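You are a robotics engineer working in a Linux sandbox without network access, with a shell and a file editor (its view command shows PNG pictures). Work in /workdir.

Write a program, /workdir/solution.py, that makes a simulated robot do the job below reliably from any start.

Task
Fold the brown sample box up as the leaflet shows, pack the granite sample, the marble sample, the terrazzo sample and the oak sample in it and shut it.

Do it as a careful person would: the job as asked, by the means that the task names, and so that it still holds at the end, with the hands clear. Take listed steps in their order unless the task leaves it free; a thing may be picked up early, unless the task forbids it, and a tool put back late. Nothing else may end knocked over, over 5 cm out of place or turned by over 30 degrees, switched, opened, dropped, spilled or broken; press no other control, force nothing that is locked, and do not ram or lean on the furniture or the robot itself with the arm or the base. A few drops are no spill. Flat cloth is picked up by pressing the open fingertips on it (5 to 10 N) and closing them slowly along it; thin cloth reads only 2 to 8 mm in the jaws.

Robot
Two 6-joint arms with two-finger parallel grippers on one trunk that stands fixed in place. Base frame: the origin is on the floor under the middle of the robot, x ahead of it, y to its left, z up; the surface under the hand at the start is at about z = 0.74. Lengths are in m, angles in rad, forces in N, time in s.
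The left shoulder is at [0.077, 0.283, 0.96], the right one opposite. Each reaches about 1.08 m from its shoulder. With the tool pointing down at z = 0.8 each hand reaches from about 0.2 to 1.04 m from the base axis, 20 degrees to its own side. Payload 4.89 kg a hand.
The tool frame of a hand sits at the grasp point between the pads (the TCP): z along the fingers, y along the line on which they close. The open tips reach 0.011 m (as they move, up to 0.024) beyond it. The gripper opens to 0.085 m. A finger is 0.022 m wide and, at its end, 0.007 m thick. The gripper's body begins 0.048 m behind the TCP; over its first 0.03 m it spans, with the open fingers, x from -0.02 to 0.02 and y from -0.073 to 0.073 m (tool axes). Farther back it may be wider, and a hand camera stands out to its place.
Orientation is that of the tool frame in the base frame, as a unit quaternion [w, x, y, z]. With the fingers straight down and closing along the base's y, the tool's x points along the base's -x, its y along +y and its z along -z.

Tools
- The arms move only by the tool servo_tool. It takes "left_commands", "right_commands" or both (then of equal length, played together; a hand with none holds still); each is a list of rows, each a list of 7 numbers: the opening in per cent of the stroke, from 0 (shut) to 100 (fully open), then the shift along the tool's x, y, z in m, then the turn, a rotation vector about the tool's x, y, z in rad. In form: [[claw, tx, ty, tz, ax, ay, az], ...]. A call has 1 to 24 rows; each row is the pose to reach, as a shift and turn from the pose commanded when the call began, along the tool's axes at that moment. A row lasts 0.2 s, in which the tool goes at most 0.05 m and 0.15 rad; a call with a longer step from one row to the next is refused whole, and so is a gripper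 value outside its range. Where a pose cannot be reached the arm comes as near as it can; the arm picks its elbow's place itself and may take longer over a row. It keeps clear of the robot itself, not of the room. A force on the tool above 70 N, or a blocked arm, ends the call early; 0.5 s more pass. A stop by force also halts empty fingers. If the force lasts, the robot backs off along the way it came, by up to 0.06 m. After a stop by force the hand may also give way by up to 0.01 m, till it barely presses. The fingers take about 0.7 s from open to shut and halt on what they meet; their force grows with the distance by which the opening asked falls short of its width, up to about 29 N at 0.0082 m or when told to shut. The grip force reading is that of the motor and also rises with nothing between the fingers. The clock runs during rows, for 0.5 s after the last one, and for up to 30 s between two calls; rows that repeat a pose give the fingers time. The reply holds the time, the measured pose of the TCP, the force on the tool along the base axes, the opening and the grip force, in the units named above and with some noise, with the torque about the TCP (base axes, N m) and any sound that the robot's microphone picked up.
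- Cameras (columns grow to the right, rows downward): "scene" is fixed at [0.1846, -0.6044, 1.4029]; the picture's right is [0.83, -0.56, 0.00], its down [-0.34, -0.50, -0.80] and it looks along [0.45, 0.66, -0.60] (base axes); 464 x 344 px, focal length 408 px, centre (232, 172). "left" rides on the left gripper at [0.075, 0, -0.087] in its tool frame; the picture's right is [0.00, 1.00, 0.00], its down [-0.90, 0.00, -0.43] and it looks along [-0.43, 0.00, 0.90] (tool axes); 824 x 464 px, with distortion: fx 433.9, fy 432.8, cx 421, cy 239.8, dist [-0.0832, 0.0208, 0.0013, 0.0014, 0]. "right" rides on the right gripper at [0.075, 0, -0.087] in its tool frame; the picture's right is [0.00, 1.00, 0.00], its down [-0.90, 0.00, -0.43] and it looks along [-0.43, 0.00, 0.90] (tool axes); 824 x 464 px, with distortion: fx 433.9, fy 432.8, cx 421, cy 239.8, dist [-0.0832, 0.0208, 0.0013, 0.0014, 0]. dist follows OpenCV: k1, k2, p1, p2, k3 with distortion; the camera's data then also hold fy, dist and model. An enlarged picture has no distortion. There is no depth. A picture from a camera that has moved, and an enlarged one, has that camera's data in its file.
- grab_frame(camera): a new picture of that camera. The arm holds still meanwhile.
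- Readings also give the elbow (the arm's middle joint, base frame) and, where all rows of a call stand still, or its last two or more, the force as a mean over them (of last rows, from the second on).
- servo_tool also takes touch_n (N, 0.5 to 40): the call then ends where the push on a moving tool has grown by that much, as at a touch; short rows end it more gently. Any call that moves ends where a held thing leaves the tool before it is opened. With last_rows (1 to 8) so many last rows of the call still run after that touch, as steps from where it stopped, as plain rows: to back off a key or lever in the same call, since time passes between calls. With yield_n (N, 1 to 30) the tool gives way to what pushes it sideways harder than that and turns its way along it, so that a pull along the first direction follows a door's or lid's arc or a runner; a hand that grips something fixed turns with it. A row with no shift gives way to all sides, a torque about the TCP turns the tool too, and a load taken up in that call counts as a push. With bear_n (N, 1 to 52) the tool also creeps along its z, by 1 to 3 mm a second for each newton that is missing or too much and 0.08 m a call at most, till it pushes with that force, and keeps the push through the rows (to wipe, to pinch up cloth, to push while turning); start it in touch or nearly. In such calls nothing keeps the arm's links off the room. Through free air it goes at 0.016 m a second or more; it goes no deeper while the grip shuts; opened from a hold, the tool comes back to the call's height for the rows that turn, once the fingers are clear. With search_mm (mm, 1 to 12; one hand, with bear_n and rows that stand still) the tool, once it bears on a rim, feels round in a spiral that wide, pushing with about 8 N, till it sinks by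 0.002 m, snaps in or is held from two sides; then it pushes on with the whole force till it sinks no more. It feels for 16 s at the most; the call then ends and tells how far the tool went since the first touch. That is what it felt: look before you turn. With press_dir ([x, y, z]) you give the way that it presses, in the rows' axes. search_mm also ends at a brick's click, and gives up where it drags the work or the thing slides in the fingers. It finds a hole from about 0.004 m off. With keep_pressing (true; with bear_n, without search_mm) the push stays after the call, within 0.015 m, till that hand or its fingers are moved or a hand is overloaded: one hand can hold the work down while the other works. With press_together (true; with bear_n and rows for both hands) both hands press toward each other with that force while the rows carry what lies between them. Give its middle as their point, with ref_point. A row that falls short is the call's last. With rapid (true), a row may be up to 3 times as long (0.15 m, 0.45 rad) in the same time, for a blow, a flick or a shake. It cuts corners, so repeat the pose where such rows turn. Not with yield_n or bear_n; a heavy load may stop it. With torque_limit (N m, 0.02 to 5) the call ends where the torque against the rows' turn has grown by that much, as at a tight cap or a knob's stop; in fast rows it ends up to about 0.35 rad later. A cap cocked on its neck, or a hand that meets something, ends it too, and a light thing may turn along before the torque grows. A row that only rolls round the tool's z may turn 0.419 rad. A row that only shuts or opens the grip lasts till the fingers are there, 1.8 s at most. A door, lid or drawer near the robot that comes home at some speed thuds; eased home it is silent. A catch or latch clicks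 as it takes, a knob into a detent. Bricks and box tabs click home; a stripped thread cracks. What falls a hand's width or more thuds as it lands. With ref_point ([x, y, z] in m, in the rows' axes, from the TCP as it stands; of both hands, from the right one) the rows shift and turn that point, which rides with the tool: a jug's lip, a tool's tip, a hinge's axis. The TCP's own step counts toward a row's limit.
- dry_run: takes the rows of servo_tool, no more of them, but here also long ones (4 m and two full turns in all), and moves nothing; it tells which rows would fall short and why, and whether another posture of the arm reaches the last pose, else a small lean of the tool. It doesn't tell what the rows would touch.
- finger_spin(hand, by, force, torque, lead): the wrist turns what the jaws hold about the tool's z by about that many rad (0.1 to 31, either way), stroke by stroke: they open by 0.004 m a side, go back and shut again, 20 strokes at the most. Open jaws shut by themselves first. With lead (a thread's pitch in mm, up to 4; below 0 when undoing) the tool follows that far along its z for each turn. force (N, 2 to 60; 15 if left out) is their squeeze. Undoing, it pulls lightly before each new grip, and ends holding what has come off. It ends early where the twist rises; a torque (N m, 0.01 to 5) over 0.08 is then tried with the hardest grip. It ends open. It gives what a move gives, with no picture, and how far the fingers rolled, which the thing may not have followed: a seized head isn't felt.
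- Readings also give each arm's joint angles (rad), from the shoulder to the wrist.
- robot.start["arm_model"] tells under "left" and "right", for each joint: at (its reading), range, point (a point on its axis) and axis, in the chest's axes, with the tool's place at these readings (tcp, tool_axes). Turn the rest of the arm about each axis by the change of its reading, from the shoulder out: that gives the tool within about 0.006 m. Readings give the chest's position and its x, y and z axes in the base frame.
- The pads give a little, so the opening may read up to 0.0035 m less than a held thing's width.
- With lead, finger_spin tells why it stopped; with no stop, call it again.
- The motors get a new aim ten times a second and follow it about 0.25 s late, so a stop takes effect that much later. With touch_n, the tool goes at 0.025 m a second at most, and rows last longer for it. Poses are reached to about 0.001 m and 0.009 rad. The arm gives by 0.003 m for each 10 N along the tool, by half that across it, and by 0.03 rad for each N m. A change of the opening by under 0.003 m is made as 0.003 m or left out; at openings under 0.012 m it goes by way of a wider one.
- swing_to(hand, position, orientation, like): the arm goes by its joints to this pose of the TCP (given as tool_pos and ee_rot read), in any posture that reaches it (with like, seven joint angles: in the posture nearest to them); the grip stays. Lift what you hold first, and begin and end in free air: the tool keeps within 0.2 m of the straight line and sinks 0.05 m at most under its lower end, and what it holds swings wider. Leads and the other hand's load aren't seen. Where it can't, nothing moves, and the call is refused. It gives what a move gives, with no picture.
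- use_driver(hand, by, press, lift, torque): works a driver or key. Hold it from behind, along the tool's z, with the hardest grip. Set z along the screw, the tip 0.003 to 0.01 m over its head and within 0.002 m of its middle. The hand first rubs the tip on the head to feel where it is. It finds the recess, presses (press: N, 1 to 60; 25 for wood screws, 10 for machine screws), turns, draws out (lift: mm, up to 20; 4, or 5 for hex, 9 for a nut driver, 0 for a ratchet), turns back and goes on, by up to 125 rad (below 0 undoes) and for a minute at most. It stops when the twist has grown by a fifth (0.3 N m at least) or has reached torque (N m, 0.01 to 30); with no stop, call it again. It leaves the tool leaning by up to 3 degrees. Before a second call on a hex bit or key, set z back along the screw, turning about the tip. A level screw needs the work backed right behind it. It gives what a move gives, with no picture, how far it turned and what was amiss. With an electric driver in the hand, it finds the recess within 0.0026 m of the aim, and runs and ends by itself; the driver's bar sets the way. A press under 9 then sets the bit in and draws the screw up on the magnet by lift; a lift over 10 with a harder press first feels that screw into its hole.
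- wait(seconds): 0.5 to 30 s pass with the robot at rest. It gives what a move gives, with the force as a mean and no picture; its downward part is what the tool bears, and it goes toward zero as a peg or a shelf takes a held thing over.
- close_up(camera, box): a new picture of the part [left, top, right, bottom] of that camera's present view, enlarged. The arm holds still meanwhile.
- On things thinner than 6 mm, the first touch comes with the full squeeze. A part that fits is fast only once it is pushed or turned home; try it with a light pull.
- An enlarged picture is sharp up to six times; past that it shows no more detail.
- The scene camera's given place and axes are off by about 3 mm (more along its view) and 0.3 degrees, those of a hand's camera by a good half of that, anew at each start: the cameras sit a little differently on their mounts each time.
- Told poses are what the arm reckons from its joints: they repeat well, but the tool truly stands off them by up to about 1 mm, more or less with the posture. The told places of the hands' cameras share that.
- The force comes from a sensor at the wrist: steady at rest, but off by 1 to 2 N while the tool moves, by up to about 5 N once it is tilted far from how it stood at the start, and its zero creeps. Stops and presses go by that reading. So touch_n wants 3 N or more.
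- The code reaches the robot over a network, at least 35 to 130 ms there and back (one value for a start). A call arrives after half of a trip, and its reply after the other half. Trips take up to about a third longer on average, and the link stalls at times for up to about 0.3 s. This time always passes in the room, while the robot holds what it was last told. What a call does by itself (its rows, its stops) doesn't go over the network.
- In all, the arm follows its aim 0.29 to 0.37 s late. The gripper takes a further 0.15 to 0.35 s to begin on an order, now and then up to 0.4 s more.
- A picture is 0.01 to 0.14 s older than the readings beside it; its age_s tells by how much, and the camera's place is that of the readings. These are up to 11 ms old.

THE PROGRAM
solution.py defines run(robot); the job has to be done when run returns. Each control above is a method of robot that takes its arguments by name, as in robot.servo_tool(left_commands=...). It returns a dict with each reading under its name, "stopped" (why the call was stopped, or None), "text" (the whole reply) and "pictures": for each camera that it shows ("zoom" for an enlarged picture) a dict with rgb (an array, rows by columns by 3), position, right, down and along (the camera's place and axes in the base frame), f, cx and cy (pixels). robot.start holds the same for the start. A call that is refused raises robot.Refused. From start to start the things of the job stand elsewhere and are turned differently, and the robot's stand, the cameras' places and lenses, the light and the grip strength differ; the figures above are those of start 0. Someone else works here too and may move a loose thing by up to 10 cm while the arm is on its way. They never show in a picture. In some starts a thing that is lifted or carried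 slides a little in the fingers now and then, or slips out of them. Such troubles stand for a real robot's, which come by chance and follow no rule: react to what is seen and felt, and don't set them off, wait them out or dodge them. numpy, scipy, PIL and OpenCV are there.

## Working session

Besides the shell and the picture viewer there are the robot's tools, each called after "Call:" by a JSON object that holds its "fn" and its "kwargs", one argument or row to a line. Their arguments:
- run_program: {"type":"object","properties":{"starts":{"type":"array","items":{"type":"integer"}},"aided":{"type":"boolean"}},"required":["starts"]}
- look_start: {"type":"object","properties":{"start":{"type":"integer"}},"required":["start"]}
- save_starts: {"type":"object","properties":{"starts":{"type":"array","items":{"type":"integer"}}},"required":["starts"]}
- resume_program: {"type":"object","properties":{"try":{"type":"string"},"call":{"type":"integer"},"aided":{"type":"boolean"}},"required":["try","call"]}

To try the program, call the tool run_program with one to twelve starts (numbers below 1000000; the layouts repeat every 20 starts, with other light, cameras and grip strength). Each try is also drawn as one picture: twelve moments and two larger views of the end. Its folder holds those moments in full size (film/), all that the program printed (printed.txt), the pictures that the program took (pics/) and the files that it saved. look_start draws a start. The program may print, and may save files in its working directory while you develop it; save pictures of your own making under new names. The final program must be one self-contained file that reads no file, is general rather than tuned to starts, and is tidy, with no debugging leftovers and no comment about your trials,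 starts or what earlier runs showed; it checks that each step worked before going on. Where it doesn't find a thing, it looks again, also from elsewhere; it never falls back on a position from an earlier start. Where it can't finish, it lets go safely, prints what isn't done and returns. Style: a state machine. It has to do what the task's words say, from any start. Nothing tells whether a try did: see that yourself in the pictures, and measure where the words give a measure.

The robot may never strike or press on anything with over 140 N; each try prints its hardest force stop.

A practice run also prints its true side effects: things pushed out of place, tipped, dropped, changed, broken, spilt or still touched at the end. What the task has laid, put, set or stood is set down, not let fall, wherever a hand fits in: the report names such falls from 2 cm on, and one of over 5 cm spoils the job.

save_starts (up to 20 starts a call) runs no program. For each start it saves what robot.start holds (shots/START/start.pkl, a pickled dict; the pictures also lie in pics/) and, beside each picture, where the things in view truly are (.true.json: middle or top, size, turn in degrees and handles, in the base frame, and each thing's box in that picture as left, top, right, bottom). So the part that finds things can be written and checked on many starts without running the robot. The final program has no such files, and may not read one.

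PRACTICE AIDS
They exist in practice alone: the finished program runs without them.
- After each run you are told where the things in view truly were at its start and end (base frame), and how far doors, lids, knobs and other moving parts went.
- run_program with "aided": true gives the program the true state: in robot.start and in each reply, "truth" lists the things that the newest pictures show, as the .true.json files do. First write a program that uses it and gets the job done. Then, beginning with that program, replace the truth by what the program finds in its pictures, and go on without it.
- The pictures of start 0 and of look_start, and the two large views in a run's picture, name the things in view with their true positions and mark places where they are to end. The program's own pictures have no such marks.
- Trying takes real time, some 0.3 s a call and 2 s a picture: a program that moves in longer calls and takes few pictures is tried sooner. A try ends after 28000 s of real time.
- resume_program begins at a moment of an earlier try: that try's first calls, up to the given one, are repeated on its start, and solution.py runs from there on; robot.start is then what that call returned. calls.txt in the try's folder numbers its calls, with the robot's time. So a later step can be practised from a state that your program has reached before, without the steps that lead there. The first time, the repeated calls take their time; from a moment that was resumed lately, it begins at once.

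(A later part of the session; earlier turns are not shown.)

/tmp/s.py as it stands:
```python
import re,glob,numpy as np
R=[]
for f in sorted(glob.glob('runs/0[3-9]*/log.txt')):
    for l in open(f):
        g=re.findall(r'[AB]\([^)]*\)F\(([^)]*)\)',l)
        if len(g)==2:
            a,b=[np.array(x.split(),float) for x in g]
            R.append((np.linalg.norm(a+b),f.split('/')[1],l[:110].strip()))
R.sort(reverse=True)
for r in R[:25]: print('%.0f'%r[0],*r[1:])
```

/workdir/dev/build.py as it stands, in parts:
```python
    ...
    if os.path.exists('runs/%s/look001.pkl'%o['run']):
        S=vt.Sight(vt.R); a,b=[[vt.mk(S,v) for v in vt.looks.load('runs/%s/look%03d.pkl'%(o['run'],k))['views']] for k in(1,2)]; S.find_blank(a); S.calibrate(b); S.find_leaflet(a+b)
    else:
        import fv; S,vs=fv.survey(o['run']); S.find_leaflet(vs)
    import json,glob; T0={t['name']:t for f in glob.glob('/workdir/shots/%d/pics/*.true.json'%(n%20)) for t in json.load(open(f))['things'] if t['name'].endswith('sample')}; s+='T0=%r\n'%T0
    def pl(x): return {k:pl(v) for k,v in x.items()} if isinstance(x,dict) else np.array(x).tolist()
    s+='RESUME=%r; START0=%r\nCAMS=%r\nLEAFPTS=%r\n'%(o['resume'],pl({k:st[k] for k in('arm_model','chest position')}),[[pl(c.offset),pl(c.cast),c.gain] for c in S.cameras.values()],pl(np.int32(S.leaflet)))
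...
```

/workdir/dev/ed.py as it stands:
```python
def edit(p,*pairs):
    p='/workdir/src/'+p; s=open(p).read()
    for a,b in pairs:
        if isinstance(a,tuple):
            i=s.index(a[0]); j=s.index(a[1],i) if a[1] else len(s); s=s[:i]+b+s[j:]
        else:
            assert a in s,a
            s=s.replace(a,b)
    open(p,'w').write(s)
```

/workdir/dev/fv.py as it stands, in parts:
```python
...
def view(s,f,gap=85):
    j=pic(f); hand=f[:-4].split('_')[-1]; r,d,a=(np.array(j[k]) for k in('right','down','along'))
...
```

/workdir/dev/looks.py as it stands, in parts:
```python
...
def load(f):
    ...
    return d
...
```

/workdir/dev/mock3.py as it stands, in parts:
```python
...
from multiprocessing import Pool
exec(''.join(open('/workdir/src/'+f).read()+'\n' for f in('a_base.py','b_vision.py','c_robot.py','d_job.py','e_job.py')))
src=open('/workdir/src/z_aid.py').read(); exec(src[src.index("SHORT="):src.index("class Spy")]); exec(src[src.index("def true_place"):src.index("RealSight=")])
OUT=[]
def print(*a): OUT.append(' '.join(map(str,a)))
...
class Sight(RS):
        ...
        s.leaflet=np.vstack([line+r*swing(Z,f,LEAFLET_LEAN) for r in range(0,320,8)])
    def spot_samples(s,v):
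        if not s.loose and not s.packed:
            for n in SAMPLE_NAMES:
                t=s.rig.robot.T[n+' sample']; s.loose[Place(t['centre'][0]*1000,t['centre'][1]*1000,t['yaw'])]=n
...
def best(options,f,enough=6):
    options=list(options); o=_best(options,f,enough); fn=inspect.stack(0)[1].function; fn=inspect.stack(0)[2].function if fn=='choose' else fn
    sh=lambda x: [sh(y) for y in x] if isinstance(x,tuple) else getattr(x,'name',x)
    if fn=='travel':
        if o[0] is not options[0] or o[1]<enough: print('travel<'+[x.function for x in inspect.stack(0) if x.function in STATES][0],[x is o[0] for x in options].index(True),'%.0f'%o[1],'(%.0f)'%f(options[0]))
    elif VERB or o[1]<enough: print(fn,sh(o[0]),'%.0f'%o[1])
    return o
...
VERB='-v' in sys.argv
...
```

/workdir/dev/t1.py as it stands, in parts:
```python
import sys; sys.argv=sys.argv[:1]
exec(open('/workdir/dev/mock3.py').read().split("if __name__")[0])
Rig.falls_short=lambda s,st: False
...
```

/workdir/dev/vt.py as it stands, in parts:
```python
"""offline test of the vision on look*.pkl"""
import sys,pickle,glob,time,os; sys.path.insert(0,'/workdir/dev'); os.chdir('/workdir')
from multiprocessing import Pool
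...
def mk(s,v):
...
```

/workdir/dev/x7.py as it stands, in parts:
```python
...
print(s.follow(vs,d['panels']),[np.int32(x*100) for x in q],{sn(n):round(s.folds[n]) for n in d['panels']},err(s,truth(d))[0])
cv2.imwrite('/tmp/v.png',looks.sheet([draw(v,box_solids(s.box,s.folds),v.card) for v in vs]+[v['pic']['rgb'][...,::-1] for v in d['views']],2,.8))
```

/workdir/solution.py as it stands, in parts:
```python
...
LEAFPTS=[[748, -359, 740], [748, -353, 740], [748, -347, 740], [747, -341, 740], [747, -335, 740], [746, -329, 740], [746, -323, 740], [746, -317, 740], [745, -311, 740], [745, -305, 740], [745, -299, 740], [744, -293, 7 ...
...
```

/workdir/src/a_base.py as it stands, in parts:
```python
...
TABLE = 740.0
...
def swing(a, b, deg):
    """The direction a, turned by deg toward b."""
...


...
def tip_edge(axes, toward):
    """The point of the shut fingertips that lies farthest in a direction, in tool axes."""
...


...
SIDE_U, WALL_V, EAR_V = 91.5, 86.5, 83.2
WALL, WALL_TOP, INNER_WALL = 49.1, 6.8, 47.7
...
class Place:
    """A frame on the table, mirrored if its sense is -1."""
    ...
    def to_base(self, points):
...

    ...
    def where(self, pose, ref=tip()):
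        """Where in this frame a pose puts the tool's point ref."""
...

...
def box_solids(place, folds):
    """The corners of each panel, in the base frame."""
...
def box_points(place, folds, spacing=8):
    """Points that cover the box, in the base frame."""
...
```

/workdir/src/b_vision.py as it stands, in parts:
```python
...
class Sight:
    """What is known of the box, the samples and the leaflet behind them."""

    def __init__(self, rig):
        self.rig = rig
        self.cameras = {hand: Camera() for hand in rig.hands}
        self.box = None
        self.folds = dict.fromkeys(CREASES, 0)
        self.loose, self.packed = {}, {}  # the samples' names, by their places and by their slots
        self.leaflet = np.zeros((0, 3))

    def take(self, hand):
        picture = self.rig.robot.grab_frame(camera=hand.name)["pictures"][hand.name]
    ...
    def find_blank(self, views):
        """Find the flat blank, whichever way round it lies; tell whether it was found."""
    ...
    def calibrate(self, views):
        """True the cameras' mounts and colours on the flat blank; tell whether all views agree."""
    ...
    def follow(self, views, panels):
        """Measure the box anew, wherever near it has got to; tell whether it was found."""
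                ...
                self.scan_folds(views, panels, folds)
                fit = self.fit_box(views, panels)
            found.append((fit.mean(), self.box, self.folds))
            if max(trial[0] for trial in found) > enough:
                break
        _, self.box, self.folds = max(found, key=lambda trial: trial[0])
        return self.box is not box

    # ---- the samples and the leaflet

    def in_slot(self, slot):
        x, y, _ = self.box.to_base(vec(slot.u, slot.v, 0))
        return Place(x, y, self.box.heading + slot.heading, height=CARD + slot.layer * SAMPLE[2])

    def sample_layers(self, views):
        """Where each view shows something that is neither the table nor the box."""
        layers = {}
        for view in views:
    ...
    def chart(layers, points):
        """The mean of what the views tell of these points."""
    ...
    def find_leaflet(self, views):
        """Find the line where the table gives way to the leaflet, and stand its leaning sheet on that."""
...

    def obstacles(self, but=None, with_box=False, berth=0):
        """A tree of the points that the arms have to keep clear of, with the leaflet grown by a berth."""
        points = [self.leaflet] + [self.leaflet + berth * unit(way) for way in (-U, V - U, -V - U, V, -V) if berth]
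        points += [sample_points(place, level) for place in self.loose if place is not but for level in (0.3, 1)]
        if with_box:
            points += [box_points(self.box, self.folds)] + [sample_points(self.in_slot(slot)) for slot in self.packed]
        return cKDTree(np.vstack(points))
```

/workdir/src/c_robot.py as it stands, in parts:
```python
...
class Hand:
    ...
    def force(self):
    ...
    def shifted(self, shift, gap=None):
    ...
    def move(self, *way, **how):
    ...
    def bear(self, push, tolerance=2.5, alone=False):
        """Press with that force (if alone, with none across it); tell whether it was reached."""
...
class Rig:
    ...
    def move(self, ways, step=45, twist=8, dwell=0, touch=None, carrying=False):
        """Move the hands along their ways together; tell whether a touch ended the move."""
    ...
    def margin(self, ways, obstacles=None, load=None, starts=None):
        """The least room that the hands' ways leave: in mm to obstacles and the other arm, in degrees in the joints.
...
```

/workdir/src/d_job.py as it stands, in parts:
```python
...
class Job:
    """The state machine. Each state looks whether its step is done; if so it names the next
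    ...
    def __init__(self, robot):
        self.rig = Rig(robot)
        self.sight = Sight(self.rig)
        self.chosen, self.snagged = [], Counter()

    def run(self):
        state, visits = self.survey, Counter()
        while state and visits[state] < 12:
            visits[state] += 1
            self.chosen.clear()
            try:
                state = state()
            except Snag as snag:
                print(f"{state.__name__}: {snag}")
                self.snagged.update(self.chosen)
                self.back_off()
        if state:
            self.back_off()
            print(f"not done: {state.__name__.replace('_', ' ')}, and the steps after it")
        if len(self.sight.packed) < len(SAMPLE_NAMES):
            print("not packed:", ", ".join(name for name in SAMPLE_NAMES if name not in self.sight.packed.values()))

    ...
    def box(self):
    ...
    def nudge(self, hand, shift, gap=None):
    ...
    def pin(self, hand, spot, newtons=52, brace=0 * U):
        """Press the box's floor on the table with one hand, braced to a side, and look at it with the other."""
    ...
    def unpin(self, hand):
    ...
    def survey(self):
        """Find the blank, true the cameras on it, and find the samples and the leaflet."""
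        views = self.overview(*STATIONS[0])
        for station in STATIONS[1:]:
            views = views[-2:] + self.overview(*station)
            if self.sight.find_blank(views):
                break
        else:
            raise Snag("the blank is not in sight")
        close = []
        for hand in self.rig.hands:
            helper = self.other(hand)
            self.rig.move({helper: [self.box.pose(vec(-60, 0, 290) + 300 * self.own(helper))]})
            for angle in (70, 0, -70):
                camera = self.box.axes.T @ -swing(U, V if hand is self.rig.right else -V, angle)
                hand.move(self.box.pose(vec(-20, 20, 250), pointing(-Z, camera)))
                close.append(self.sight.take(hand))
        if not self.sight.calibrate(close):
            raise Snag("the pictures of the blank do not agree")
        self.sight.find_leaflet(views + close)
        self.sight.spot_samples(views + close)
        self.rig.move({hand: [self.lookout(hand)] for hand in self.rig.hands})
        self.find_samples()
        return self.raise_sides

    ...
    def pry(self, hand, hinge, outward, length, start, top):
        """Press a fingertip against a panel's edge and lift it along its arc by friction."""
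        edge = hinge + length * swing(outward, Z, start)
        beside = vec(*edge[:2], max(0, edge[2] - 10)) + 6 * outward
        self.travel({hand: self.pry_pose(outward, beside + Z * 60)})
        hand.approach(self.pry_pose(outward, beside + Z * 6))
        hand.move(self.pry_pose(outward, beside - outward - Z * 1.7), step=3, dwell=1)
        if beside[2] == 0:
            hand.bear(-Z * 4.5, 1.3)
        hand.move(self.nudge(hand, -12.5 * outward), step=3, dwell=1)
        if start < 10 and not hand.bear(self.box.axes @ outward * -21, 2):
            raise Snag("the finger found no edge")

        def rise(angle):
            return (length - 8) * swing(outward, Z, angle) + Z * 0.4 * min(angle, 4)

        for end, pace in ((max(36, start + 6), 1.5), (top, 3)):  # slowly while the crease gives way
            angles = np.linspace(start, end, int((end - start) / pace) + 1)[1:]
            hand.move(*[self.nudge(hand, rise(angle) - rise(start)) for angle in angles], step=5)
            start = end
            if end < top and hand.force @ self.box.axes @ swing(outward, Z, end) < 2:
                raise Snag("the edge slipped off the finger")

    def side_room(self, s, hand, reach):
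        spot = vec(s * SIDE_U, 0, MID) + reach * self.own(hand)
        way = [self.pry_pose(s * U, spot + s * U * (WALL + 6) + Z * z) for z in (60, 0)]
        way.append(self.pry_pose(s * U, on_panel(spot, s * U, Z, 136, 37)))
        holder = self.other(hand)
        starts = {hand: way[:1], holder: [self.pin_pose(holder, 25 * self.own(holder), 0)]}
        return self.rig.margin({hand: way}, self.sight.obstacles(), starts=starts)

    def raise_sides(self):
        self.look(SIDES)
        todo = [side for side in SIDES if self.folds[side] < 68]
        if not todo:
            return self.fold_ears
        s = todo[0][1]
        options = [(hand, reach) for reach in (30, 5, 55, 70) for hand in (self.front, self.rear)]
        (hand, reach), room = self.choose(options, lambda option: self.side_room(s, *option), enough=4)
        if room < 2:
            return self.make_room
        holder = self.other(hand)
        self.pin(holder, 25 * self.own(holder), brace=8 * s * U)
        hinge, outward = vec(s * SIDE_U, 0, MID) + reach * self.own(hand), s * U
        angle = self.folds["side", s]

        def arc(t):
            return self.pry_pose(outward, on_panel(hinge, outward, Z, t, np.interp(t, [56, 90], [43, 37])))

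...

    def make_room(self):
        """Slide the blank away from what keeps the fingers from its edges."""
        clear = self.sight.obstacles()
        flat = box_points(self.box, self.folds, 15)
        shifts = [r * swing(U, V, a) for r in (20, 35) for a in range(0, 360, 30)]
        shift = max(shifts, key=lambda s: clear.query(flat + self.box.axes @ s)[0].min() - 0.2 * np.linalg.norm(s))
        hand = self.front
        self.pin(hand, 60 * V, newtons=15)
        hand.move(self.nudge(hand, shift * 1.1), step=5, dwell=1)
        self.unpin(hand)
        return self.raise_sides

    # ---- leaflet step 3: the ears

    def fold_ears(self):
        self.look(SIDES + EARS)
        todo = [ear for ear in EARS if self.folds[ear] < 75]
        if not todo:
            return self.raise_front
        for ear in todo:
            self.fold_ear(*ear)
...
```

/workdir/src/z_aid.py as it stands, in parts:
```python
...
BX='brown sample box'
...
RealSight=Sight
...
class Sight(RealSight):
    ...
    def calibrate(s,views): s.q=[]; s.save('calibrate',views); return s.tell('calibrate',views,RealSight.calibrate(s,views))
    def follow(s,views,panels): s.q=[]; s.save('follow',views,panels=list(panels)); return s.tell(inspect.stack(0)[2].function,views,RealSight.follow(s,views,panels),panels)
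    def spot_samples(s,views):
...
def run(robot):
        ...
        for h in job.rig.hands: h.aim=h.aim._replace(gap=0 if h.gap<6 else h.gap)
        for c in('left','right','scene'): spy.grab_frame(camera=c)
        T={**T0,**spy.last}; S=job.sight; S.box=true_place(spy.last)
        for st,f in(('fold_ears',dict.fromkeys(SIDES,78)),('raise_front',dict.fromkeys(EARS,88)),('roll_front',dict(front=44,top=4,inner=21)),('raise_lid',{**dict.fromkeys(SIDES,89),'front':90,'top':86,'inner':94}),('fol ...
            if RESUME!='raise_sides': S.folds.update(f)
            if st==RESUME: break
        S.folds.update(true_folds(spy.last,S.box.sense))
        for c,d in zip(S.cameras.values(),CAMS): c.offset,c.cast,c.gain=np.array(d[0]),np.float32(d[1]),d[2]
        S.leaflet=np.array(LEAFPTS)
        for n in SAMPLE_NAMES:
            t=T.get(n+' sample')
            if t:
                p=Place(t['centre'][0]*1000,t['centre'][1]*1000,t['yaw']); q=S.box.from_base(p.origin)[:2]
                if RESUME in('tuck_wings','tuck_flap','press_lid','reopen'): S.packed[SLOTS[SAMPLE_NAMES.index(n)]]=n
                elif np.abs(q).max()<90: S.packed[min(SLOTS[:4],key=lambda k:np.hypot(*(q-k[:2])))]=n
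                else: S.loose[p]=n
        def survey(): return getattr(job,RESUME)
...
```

```bash
cd /workdir; export OMP_NUM_THREADS=1 OPENBLAS_NUM_THREADS=1; cat > dev/x8.py <<'EOF'
"""top-down chart of the table for each layout"""
import sys; sys.path.insert(0,'/workdir/dev'); sys.argv=sys.argv[:1]
from vt import *
RUNS={int(r.split('start')[1])%20:r for r in [f.split('/')[1] for f in sorted(glob.glob('runs/0[34][678]*/look002.pkl')) if not f.startswith(('runs/046','runs/048'))]}
def one(n):
    run=RUNS[n]; S=Sight(R); a,b=[[mk(S,v) for v in looks.load('runs/%s/look%03d.pkl'%(run,k))['views']] for k in(1,2)]; S.find_blank(a); S.calibrate(b)
    grid=np.dstack(np.meshgrid(np.arange(950,150,-3),np.arange(480,-480,-3),[TABLE],indexing='ij'))
    c=S.chart({v:v.thing for v in a+b},grid); im=cv2.cvtColor(np.uint8((c+1)*110),8)
    for s in box_solids(S.box,S.folds): cv2.polylines(im,[np.int32(np.c_[(480-s[:len(s)//2,1])/3,(950-s[:len(s)//2,0])/3])],True,(0,0,255),1)
    cv2.putText(im,str(n),(5,20),0,.7,(0,255,255),2); cv2.line(im,(0,(950-300)//3),(20,(950-300)//3),(0,255,0),1)
    return im
with Pool(2) as p: ims=p.map(one,range(20))
cv2.imwrite('/tmp/v.png',np.vstack([np.hstack(ims[i:i+5]) for i in range(0,20,5)]))
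EOF
time python3 dev/x8.py
```

```text
real	1m2.479s
user	1m50.408s
sys	0m2.834s
```

View /tmp/v.png

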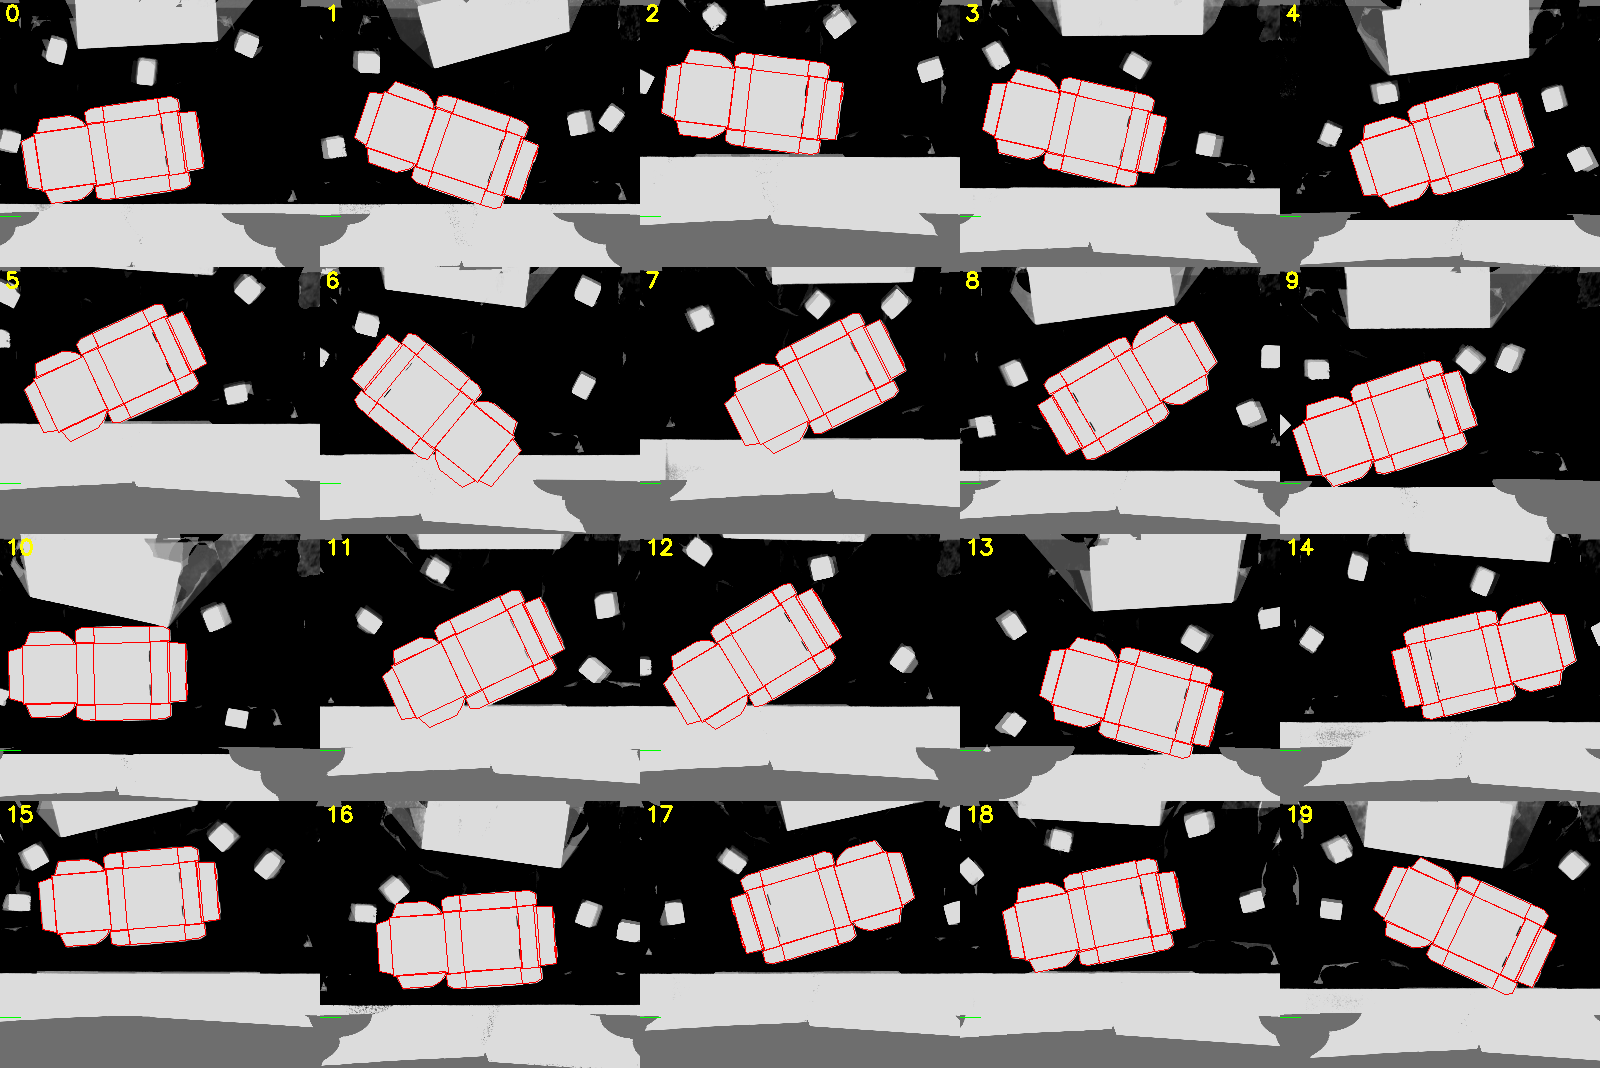

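```bash
cd /workdir; cat > dev/e14.py <<'EOF'

def probe(self):
    hand=self.front; outward=-U; length=WALL
    def rise(angle): return (length - 8) * swing(outward, Z, angle) + Z * 0.4 * min(angle, 4)
    start=0
    for end in (3,6,9,12,15,18,24,30,36):
        angles = np.linspace(start, end, int((end - start) / 1.5) + 1)[1:]
        hand.move(*[self.nudge(hand, rise(angle) - rise(start)) for angle in angles], step=5); start=end
        print(end,self.box.where(hand.pose,tip_edge(self.box.axes.T@hand.aim.axes,U)),self.rig.robot.T.get(BX+' left side',{}).get('now'))
Job.probe=probe
EOF
python3 dev/build.py dev resume=probe run=047_start167 extra=dev/e14.py
```

```text
(no output)
```

Call:
{"fn": "resume_program", "kwargs": {
  "try": "047_start167",
  "call": 66,
  "aided": true
}}

```text
start 167: the program ran to its end; ended at 151 s after 12 calls; force stops 0; side effects: sb box is still touched; sb box left side is still touched; picture: runs/055_start167/film.png
truly, at the start (base frame, m): brown sample box middle [0.631, -0.108, 0.741], turned 27.0 degrees; granite sample middle [0.787, 0.292, 0.75], turned 24.0 degrees; brown sample box inside top [0.63, -0.107, 0.743], turned 27.0 degrees; marble sample middle [0.829, -0.052, 0.75], turned 49.0 degrees; terrazzo sample middle [0.832, -0.278, 0.75], turned -136.0 degrees; oak sample middle [0.699, -0.516, 0.75], turned 137.0 degrees; brown sample box right lid wing middle [0.625, 0.136, 0.741], turned to 0.0 degrees (shut 90.0, open 0.0); brown sample box lid flap middle [0.486, 0.176, 0.741], turned to 0.0 degrees (shut 90.0, open 0.0); brown sample box lid middle [0.532, 0.085, 0.741], turned to -0.0 degrees (shut 90.0, open 0.0); brown sample box left front ear middle [0.578, -0.261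, 0.741], turned to -0.0 degrees (shut 90.0, open 0.0); brown sample box inner wall middle [0.706, -0.257, 0.741], turned to -0.0 degrees (shut 90.0, open 0.0); brown sample box wall top middle [0.694, -0.232, 0.741], turned to -0.0 degrees (shut 90.0, open 0.0); brown sample box front wall middle [0.681, -0.208, 0.741], turned to -0.0 degrees (shut 90.0, open 0.0); brown sample box right back ear middle [0.684, 0.043, 0.741], turned to 0.0 degrees (shut 90.0, open 0.0); brown sample box back wall middle [0.58, -0.009, 0.741], turned to -0.0 degrees (shut 90.0, open 0.0); brown sample box left lid wing middle [0.436, 0.04, 0.741], turned to 0.0 degrees (shut 90.0, open 0.0)
truly, at the end (base frame, m): brown sample box middle [0.631, -0.109, 0.741], turned 27.0 degrees; granite sample middle [0.787, 0.292, 0.75], turned 24.0 degrees; brown sample box inside top [0.63, -0.107, 0.743], turned 27.0 degrees; marble sample middle [0.829, -0.052, 0.75], turned 49.0 degrees; terrazzo sample middle [0.832, -0.278, 0.75], turned -136.0 degrees; oak sample middle [0.699, -0.516, 0.75], turned 137.0 degrees; brown sample box left side middle [0.531, -0.161, 0.753], turned to 28.8 degrees (shut 90.0, open 0.0); brown sample box back wall middle [0.58, -0.01, 0.741], turned to 0.2 degrees (shut 90.0, open 0.0); brown sample box left front ear middle [0.582, -0.261, 0.753], turned to 0.0 degrees (shut 90.0, open 0.0); brown sample box right side middle [0.717, -0.065, 0.766], turned to 78.4 degrees (shut 90.0, open 0.0); brown sample box left back ear middle [0.48, -0.062, 0.753], turned to 0.2 degrees (shut 90.0, open 0.0); brown sample box front wall middle [0.682, -0.208, 0.742], turned to 0.0 degrees (shut 90.0, open 0.0); brown sample box wall top middle [0.695, -0.232, 0.742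], turned to -0.0 degrees (shut 90.0, open 0.0); brown sample box right front ear middle [0.768, -0.164, 0.766], turned to -0.2 degrees (shut 90.0, open 0.0); brown sample box lid middle [0.531, 0.084, 0.742], turned to -0.2 degrees (shut 90.0, open 0.0); brown sample box inner wall middle [0.708, -0.257, 0.742], turned to -0.0 degrees (shut 90.0, open 0.0)
truly, parts that move: brown sample box right lid wing turns from 90 (shut) to 0 (open) degrees: 0 at the start, 0 to 0 on the way, 0 at the end; brown sample box lid flap turns from 90 (shut) to 0 (open) degrees: 0 at the start, 0 to 0 on the way, 0 at the end; brown sample box lid turns from 90 (shut) to 0 (open) degrees: -0 at the start, -0.2 to -0 on the way, -0.2 at the end; brown sample box left front ear turns from 90 (shut) to 0 (open) degrees: -0 at the start, -0 to -0 on the way, 0 at the end; brown sample box inner wall turns from 90 (shut) to 0 (open) degrees: -0 at the start, -0 to -0 on the way, -0 at the end; brown sample box wall top turns from 90 (shut) to 0 (open) degrees: -0 at the start, -0 to -0 on the way, -0 at the end; brown sample box front wall turns from 90 (shut) to 0 (open) degrees: -0 at the start, -0 to -0 on the way, 0 at the end; brown sample box right back ear turns from 90 (shut) to 0 (open) degrees: 0 at the start, -0.2 to 0.1 on the way, -0.2 at the end
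snags 0 end t 151.4 Rs=78 Ls=29
```

```bash
cd /workdir; cut -c1-130 runs/055_start167/log.txt; sed -n 96,125p runs/047_start167/log.txt | cut -c1-130
```

```text
4 t140 probe A(-151 -31 0)F(-19 -2 0) B(-2 16 7)F(7 2 51) Rs=78 |0 0
3 [-140.4  -30.5   -0.4] 0.1
5 t141 probe A(-151 -30 2)F(-17 -2 -1) B(-2 16 7)F(7 2 51) Rs=78 Ls=2 |0 0
6 [-140.4  -30.4    1.5] 2.4
6 t143 probe A(-151 -30 4)F(-17 -2 -2) B(-2 16 7)F(8 2 50) Rs=78 Ls=4 |0 0
9 [-140.2  -30.4    3.4] 4.4
7 t144 probe A(-151 -31 6)F(-17 -2 -2) B(-2 16 7)F(8 2 51) Rs=78 Ls=7 |0 0
12 [-140.   -30.7    5.1] 6.7
8 t145 probe A(-151 -30 8)F(-16 -2 -2) B(-2 16 7)F(7 2 51) Rs=78 Ls=9 |0 0
15 [-139.6  -30.4    7.3] 9.2
9 t146 probe A(-150 -30 10)F(-17 -2 -2) B(-2 16 7)F(8 2 51) Rs=78 Ls=12 |0 0
18 [-139.   -30.4    9.8] 12.1
10 t148 probe A(-149 -31 15)F(-18 -4 -2) B(-1 16 7)F(8 2 51) Rs=78 Ls=17 |0 0
24 [-137.9  -30.7   14.1] 17.4
11 t150 probe A(-147 -31 19)F(-20 -2 1) B(-1 16 7)F(8 2 50) Rs=78 Ls=23 |0 0
30 [-136.4  -30.6   18.7] 22.9
12 t151 probe A(-145 -30 24)F(-23 -3 4) B(-1 16 7)F(8 1 50) Rs=78 Ls=29 |0 0
36 [-134.3  -30.4   23.2] 28.7
not packed: granite, marble, terrazzo, oak
122 t261 raise_sides A(-117 -55 78)F(-0 -0 -1) B(-1 15 7)F(7 0 51) Rs=78 Ls=78 |1 0
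123 t263 ease_off<unpin A(-116 -55 77)F(-0 -0 -1) B(-1 15 8)F(0 0 3) Rs=78 Ls=78 |1 0
124 t264 unpin<raise_sides A(-116 -55 77)F(-0 -0 -1) B(-1 15 13)F(-0 0 -1) Rs=78 Ls=78 |1 0
126 t269 travel<look Ls=78 |1 0
  see011 look q[89 88] RELOC box(630 -110 27.3) e[-1.5 -0.  -0.1] siF=78 siN=79(+1)
130 t277 travel<look Ls=78 |1 0
  see012 look q[89 89] RELOC box(630 -110 27.3) e[-1.4  0.  -0.1] siF=77 siN=79(+1) feN=0(+0) feF=1(+1) beF=2(+2) beN=-1(-0)
134 t289 travel<pinch B(-97 31 79)F(0 -0 -1)g43.9 Rs=78 Ls=78 |1 -0
135 t292 approach<pinch B(-98 30 28)F(-0 0 -0)g43.9 Rs=78 Ls=78 |1 -0
136 t295 pinch<fold_ear B(-91 30 29)F(-0 1 1)g2.9 Rs=78 Ls=90 |1 -0
137 t297 travel<look B(-91 30 29)F(0 -0 -0)g2.9 Rs=78 Ls=90 |1 -0
  see013 look q[93] box(631 -109 27.6) e[ 0.5 -0.1  0.1] 
139 t300 travel<fold_ear A(-113 -112 75)F(-1 -0 -0) B(-93 31 29)F(-0 2 2)g2.9 Rs=78 Ls=90 |-0 0
140 t302 approach<fold_ear A(-113 -112 30)F(-0 -0 0) B(-93 31 29)F(-0 1 2)g2.9 Rs=78 Ls=90 |-0 0
141 t306 fold_ear<fold_ears A(-63 -59 31)F(1 -1 -1) B(-93 31 29)F(-0 1 -0)g2.9 Rs=78 Ls=90 Lfe=152 |-0 1
142 t313 fold_ear<fold_ears A(-63 -59 30)F(1 -1 -1) B(-93 31 29)F(-1 2 1)g2.9 Rs=78 Ls=90 Lfe=152 |-0 0
143 t316 fold_ear<fold_ears A(-67 -114 80)F(0 0 -1) B(-93 31 29)F(0 1 1)g2.9 Rs=78 Ls=90 Lfe=89 |-0 0
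144 t317 ease_off<unpinch A(-67 -115 80)F(0 0 -1) B(-92 31 29)F(0 0 -1)g2.9 Rs=78 Ls=90 Lfe=89 |1 0
145 t319 set_gap<unpinch A(-67 -115 80)F(0 -0 -1) B(-92 31 29)F(-0 -0 -0)g43.9 Rs=78 Ls=79 Lfe=89 |1 0
146 t321 unpinch<fold_ear A(-67 -115 80)F(0 0 -1) B(-93 31 78)F(0 0 -1)g43.9 Rs=78 Ls=79 Lfe=89 |1 0
148 t323 travel<pinch B(99 31 79)F(-0 0 -0)g43.9 Rs=78 Ls=79 Lfe=89 |1 0
149 t326 approach<pinch B(98 30 29)F(-0 -0 -0)g43.9 Rs=78 Ls=79 Lfe=89 |1 0
150 t329 pinch<fold_ear B(92 31 28)F(0 0 0)g2.9 Rs=90 Ls=78 Lfe=89 |1 0
151 t331 travel<look B(92 31 28)F(0 1 0)g2.9 Rs=90 Ls=78 Lfe=89 |1 0
  see014 look q[88] RELOC box(633 -108 27.6) e[ 0.8 -0.1 -0.1] 
153 t334 travel<fold_ear A(113 -112 75)F(-0 0 -0) B(90 30 28)F(-0 0 0)g2.9 Rs=90 Ls=78 Lfe=89 |0 -0
154 t337 approach<fold_ear A(114 -111 31)F(-0 -0 -0) B(90 30 28)F(0 0 1)g2.9 Rs=90 Ls=78 Lfe=89 |0 -0
155 t341 fold_ear<fold_ears A(62 -59 30)F(-1 -1 -0) B(90 30 28)F(1 1 -0)g2.9 Rs=90 Ls=78 Rfe=151 Lfe=89 |-1 0
156 t348 fold_ear<fold_ears A(62 -59 30)F(-1 -1 0) B(90 30 28)F(1 1 -0)g2.9 Rs=90 Ls=78 Rfe=151 Lfe=89 |0 -0
157 t351 fold_ear<fold_ears A(66 -115 80)F(0 0 -1) B(90 30 28)F(0 0 0)g2.9 Rs=90 Ls=78 Rfe=89 Lfe=89 |0 -0
```

```bash
cd /workdir; cat > /tmp/ed1.py <<'EOF'
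import sys; sys.path.insert(0,'dev')
from ed import edit
edit('b_vision.py',
('''        self.leaflet = np.zeros((0, 3))
''','''        self.leaflet = np.zeros((0, 3))
        self.table_edge = 0
'''),
('''    """What is known of the box, the samples and the leaflet behind them."""''','''    """What is known of the box, the samples, the leaflet behind them and the table's edge."""'''),
('    # ---- the samples and the leaflet\n','    # ---- the samples, the leaflet and the table\n'),
('''    def obstacles(self''','''    def find_table_edge(self, views):
        """Find how far ahead of the robot the table begins."""
        grid = np.dstack(np.meshgrid(np.arange(200, 700, 2), np.arange(-400, 401, 10), [TABLE], indexing="ij"))
        table = self.chart({view: view.thing for view in views}, grid) < -0.5
        self.table_edge = grid[np.argmax(table.mean(1) > 0.2), 0, 0]

    def obstacles(self'''))
edit('d_job.py',
('''        self.sight.find_leaflet(views + close)
''','''        self.sight.find_leaflet(views + close)
        self.sight.find_table_edge(views + close)
'''),
('''        if start < 10 and not hand.bear(self.box.axes @ outward * -21, 2):
''','''        push = 21 + 0.4 * hand.force[2]  # some of it goes as the finger leaves the table
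        if start < 10 and not hand.bear(self.box.axes @ outward * -push, 2):
'''),
('(max(36, start + 6), 1.5)','(max(36, start + 6), 1)'),
('''        return self.rig.margin({hand: way}, self.sight.obstacles(), starts=starts)

    def raise_sides''','''        footing = way[1].point[0] - 10 - self.sight.table_edge
        return min(footing, self.rig.margin({hand: way}, self.sight.obstacles(), starts=starts))

    def raise_sides'''),
(('    def make_room(self):','    # ---- leaflet step 3'),'''    def make_room(self):
        """Slide the blank away from the table's edge and from what keeps the fingers from its own edges."""
        obstacles, flat = self.sight.obstacles(), box_points(self.box, self.folds, 15)
        footing = self.box.to_base(-(SIDE_U + WALL) * U)[0] - 20 - self.sight.table_edge

        def merit(shift):
            return min(obstacles.query(flat + shift)[0].min(), footing + shift[0]) - 0.2 * np.linalg.norm(shift)

        shift = max((r * swing(U, V, angle) for r in (20, 35) for angle in range(0, 360, 30)), key=merit)
        hand = self.front
        self.pin(hand, 60 * V, newtons=15)
        hand.move(hand.shifted(shift * 1.1), step=5, dwell=1)
        self.unpin(hand)
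        self.sight.box = Place(*(self.box.origin + shift)[:2], self.box.heading, self.box.sense)
        return self.raise_sides

'''),
('        if room < 2:\n','        if room < 2 and self.visits[self.make_room] < 3:\n'),
('''        self.chosen, self.snagged = [], Counter()
''','''        self.visits, self.chosen, self.snagged = Counter(), [], Counter()
'''),
('''        state, visits = self.survey, Counter()
        while state and visits[state] < 12:
            visits[state] += 1
''','''        state = self.survey
        while state and self.visits[state] < 12:
            self.visits[state] += 1
'''))
edit('z_aid.py',('S.leaflet=np.array(LEAFPTS)','S.leaflet=np.array(LEAFPTS); S.table_edge=TEDGE'),
("    def follow(s,views,panels):","    def find_table_edge(s,views): RealSight.find_table_edge(s,views); print('  edge',s.table_edge)\n    def follow(s,views,panels):"))
s=open('dev/build.py').read()
s=s.replace("S.find_leaflet(a+b)","S.find_leaflet(a+b); S.find_table_edge(a+b)").replace("S.find_leaflet(vs)","S.find_leaflet(vs); S.find_table_edge(vs)").replace("    def pl(x)","    s+='TEDGE=%r\\n'%float(S.table_edge)\n    def pl(x)")
open('dev/build.py','w').write(s)
s=open('dev/x8.py').read()
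s=s[:s.index('    grid=')]+"    S.find_table_edge(a+b); return S.table_edge,round(S.box.to_base(-140.6*U)[0]-S.table_edge)\nwith Pool(2) as p: r=p.map(one,range(20))\nprint([int(x[0]) for x in r]); print([x[1] for x in r])\n"
open('dev/x9.py','w').write(s)
EOF
python3 /tmp/ed1.py; export OMP_NUM_THREADS=1 OPENBLAS_NUM_THREADS=1; python3 dev/x9.py
```

```text
[340, 340, 482, 388, 294, 482, 388, 436, 342, 292, 292, 436, 436, 292, 388, 440, 340, 436, 436, 390]
[26, 22, 18, 30, 106, 49, 64, 68, 92, 73, 100, 39, 60, 17, 34, 84, 54, 59, 43, 31]
```

```bash
cd /workdir; export OMP_NUM_THREADS=1 OPENBLAS_NUM_THREADS=1; python3 - <<'EOF'
s=open('dev/mock3.py').read()
s=s.replace("    def spot_samples(s,v):","    def find_table_edge(s,v): s.table_edge=[340, 340, 482, 388, 294, 482, 388, 436, 342, 292, 292, 436, 436, 292, 388, 440, 340, 436, 436, 390][s.rig.robot.n]\n    def spot_samples(s,v):")
s=s.replace("    elif VERB or o[1]<enough:","    elif VERB or o[1]<enough or fn=='raise_sides' and o[0] is not options[0]:")
open('dev/mock3.py','w').write(s)
EOF
time python3 dev/mock3.py 2>&1 | cut -c1-420
```

```text
raise_sides big   6:28(lw3-rknu) 19:28(lw3-rknu) 1:28(lw3-rknu) 3:28(lw3-rknu) 17:28(lw3-rknu) 8:28(lw3-rknu) 2:55(lw3-rknu) 0:55(lw3-rknu) 14:55(lknu-rw3) +11
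raise_sides leaf  10:5(lpad) 
roll_front big   6:31(lw3-rknu) 15:31(lknu-rw3) 12:31(lknu-rw3) 16:31(lknu-rw3) 7:31(lknu-rw3) 14:31(lw3-rknu) 5:31(lknu-rw3) 9:31(lknu-rw3) 10:31(lknu-rw3) +11
fold_flap  big   19:58(lw3-rw3) 
t 639.2000000000115
0 raise_sides ['right', 55] 7
1 raise_sides ['left', 30] 7; travel<raise_sides 1 9 (1)
2 raise_sides ['left', 70] -0; travel<raise_sides 1 52 (1)
3 raise_sides ['left', 30] 10; travel<raise_sides 1 9 (1)
4 travel<raise_sides 1 52 (1); hold_tray [-1, 40] 12
5 raise_sides ['left', 30] 12; travel<raise_sides 1 52 (1)
6 travel<raise_sides 1 9 (1); hold_tray [-1, 40] 11
7 raise_sides ['left', 30] 12; travel<raise_sides 1 52 (1)
8 travel<raise_sides 1 9 (1); hold_tray [-1, 40] 6; hold_tray [-1, 40] 9
9 travel<raise_sides 1 52 (1); hold_tray [-1, 40] 9
10 raise_sides ['left', 55] 5; travel<raise_sides 1 52 (1)
11 travel<raise_sides 1 52 (1)
12 travel<raise_sides 1 52 (1); hold_tray [-1, 40] 10
13 raise_sides ['left', 55] 6; tuck_wings [1, 20, 20, 10] 9
14 raise_sides ['right', 30] 12; travel<raise_sides 1 52 (1)
15 travel<raise_sides 1 52 (1)
16 travel<raise_sides 1 52 (1)
17 travel<raise_sides 1 9 (1); hold_tray [-1, 40] 12
18 travel<raise_sides 1 52 (1)
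19 raise_sides ['left', 30] 12; travel<raise_sides 1 9 (1); hold_tray [-1, 30] 12
real	1m57.675s
user	3m47.553s
sys	0m0.597s
```

```bash
cd /workdir; python3 dev/build.py dev stop=fold_ears
```

```text
(no output)
```

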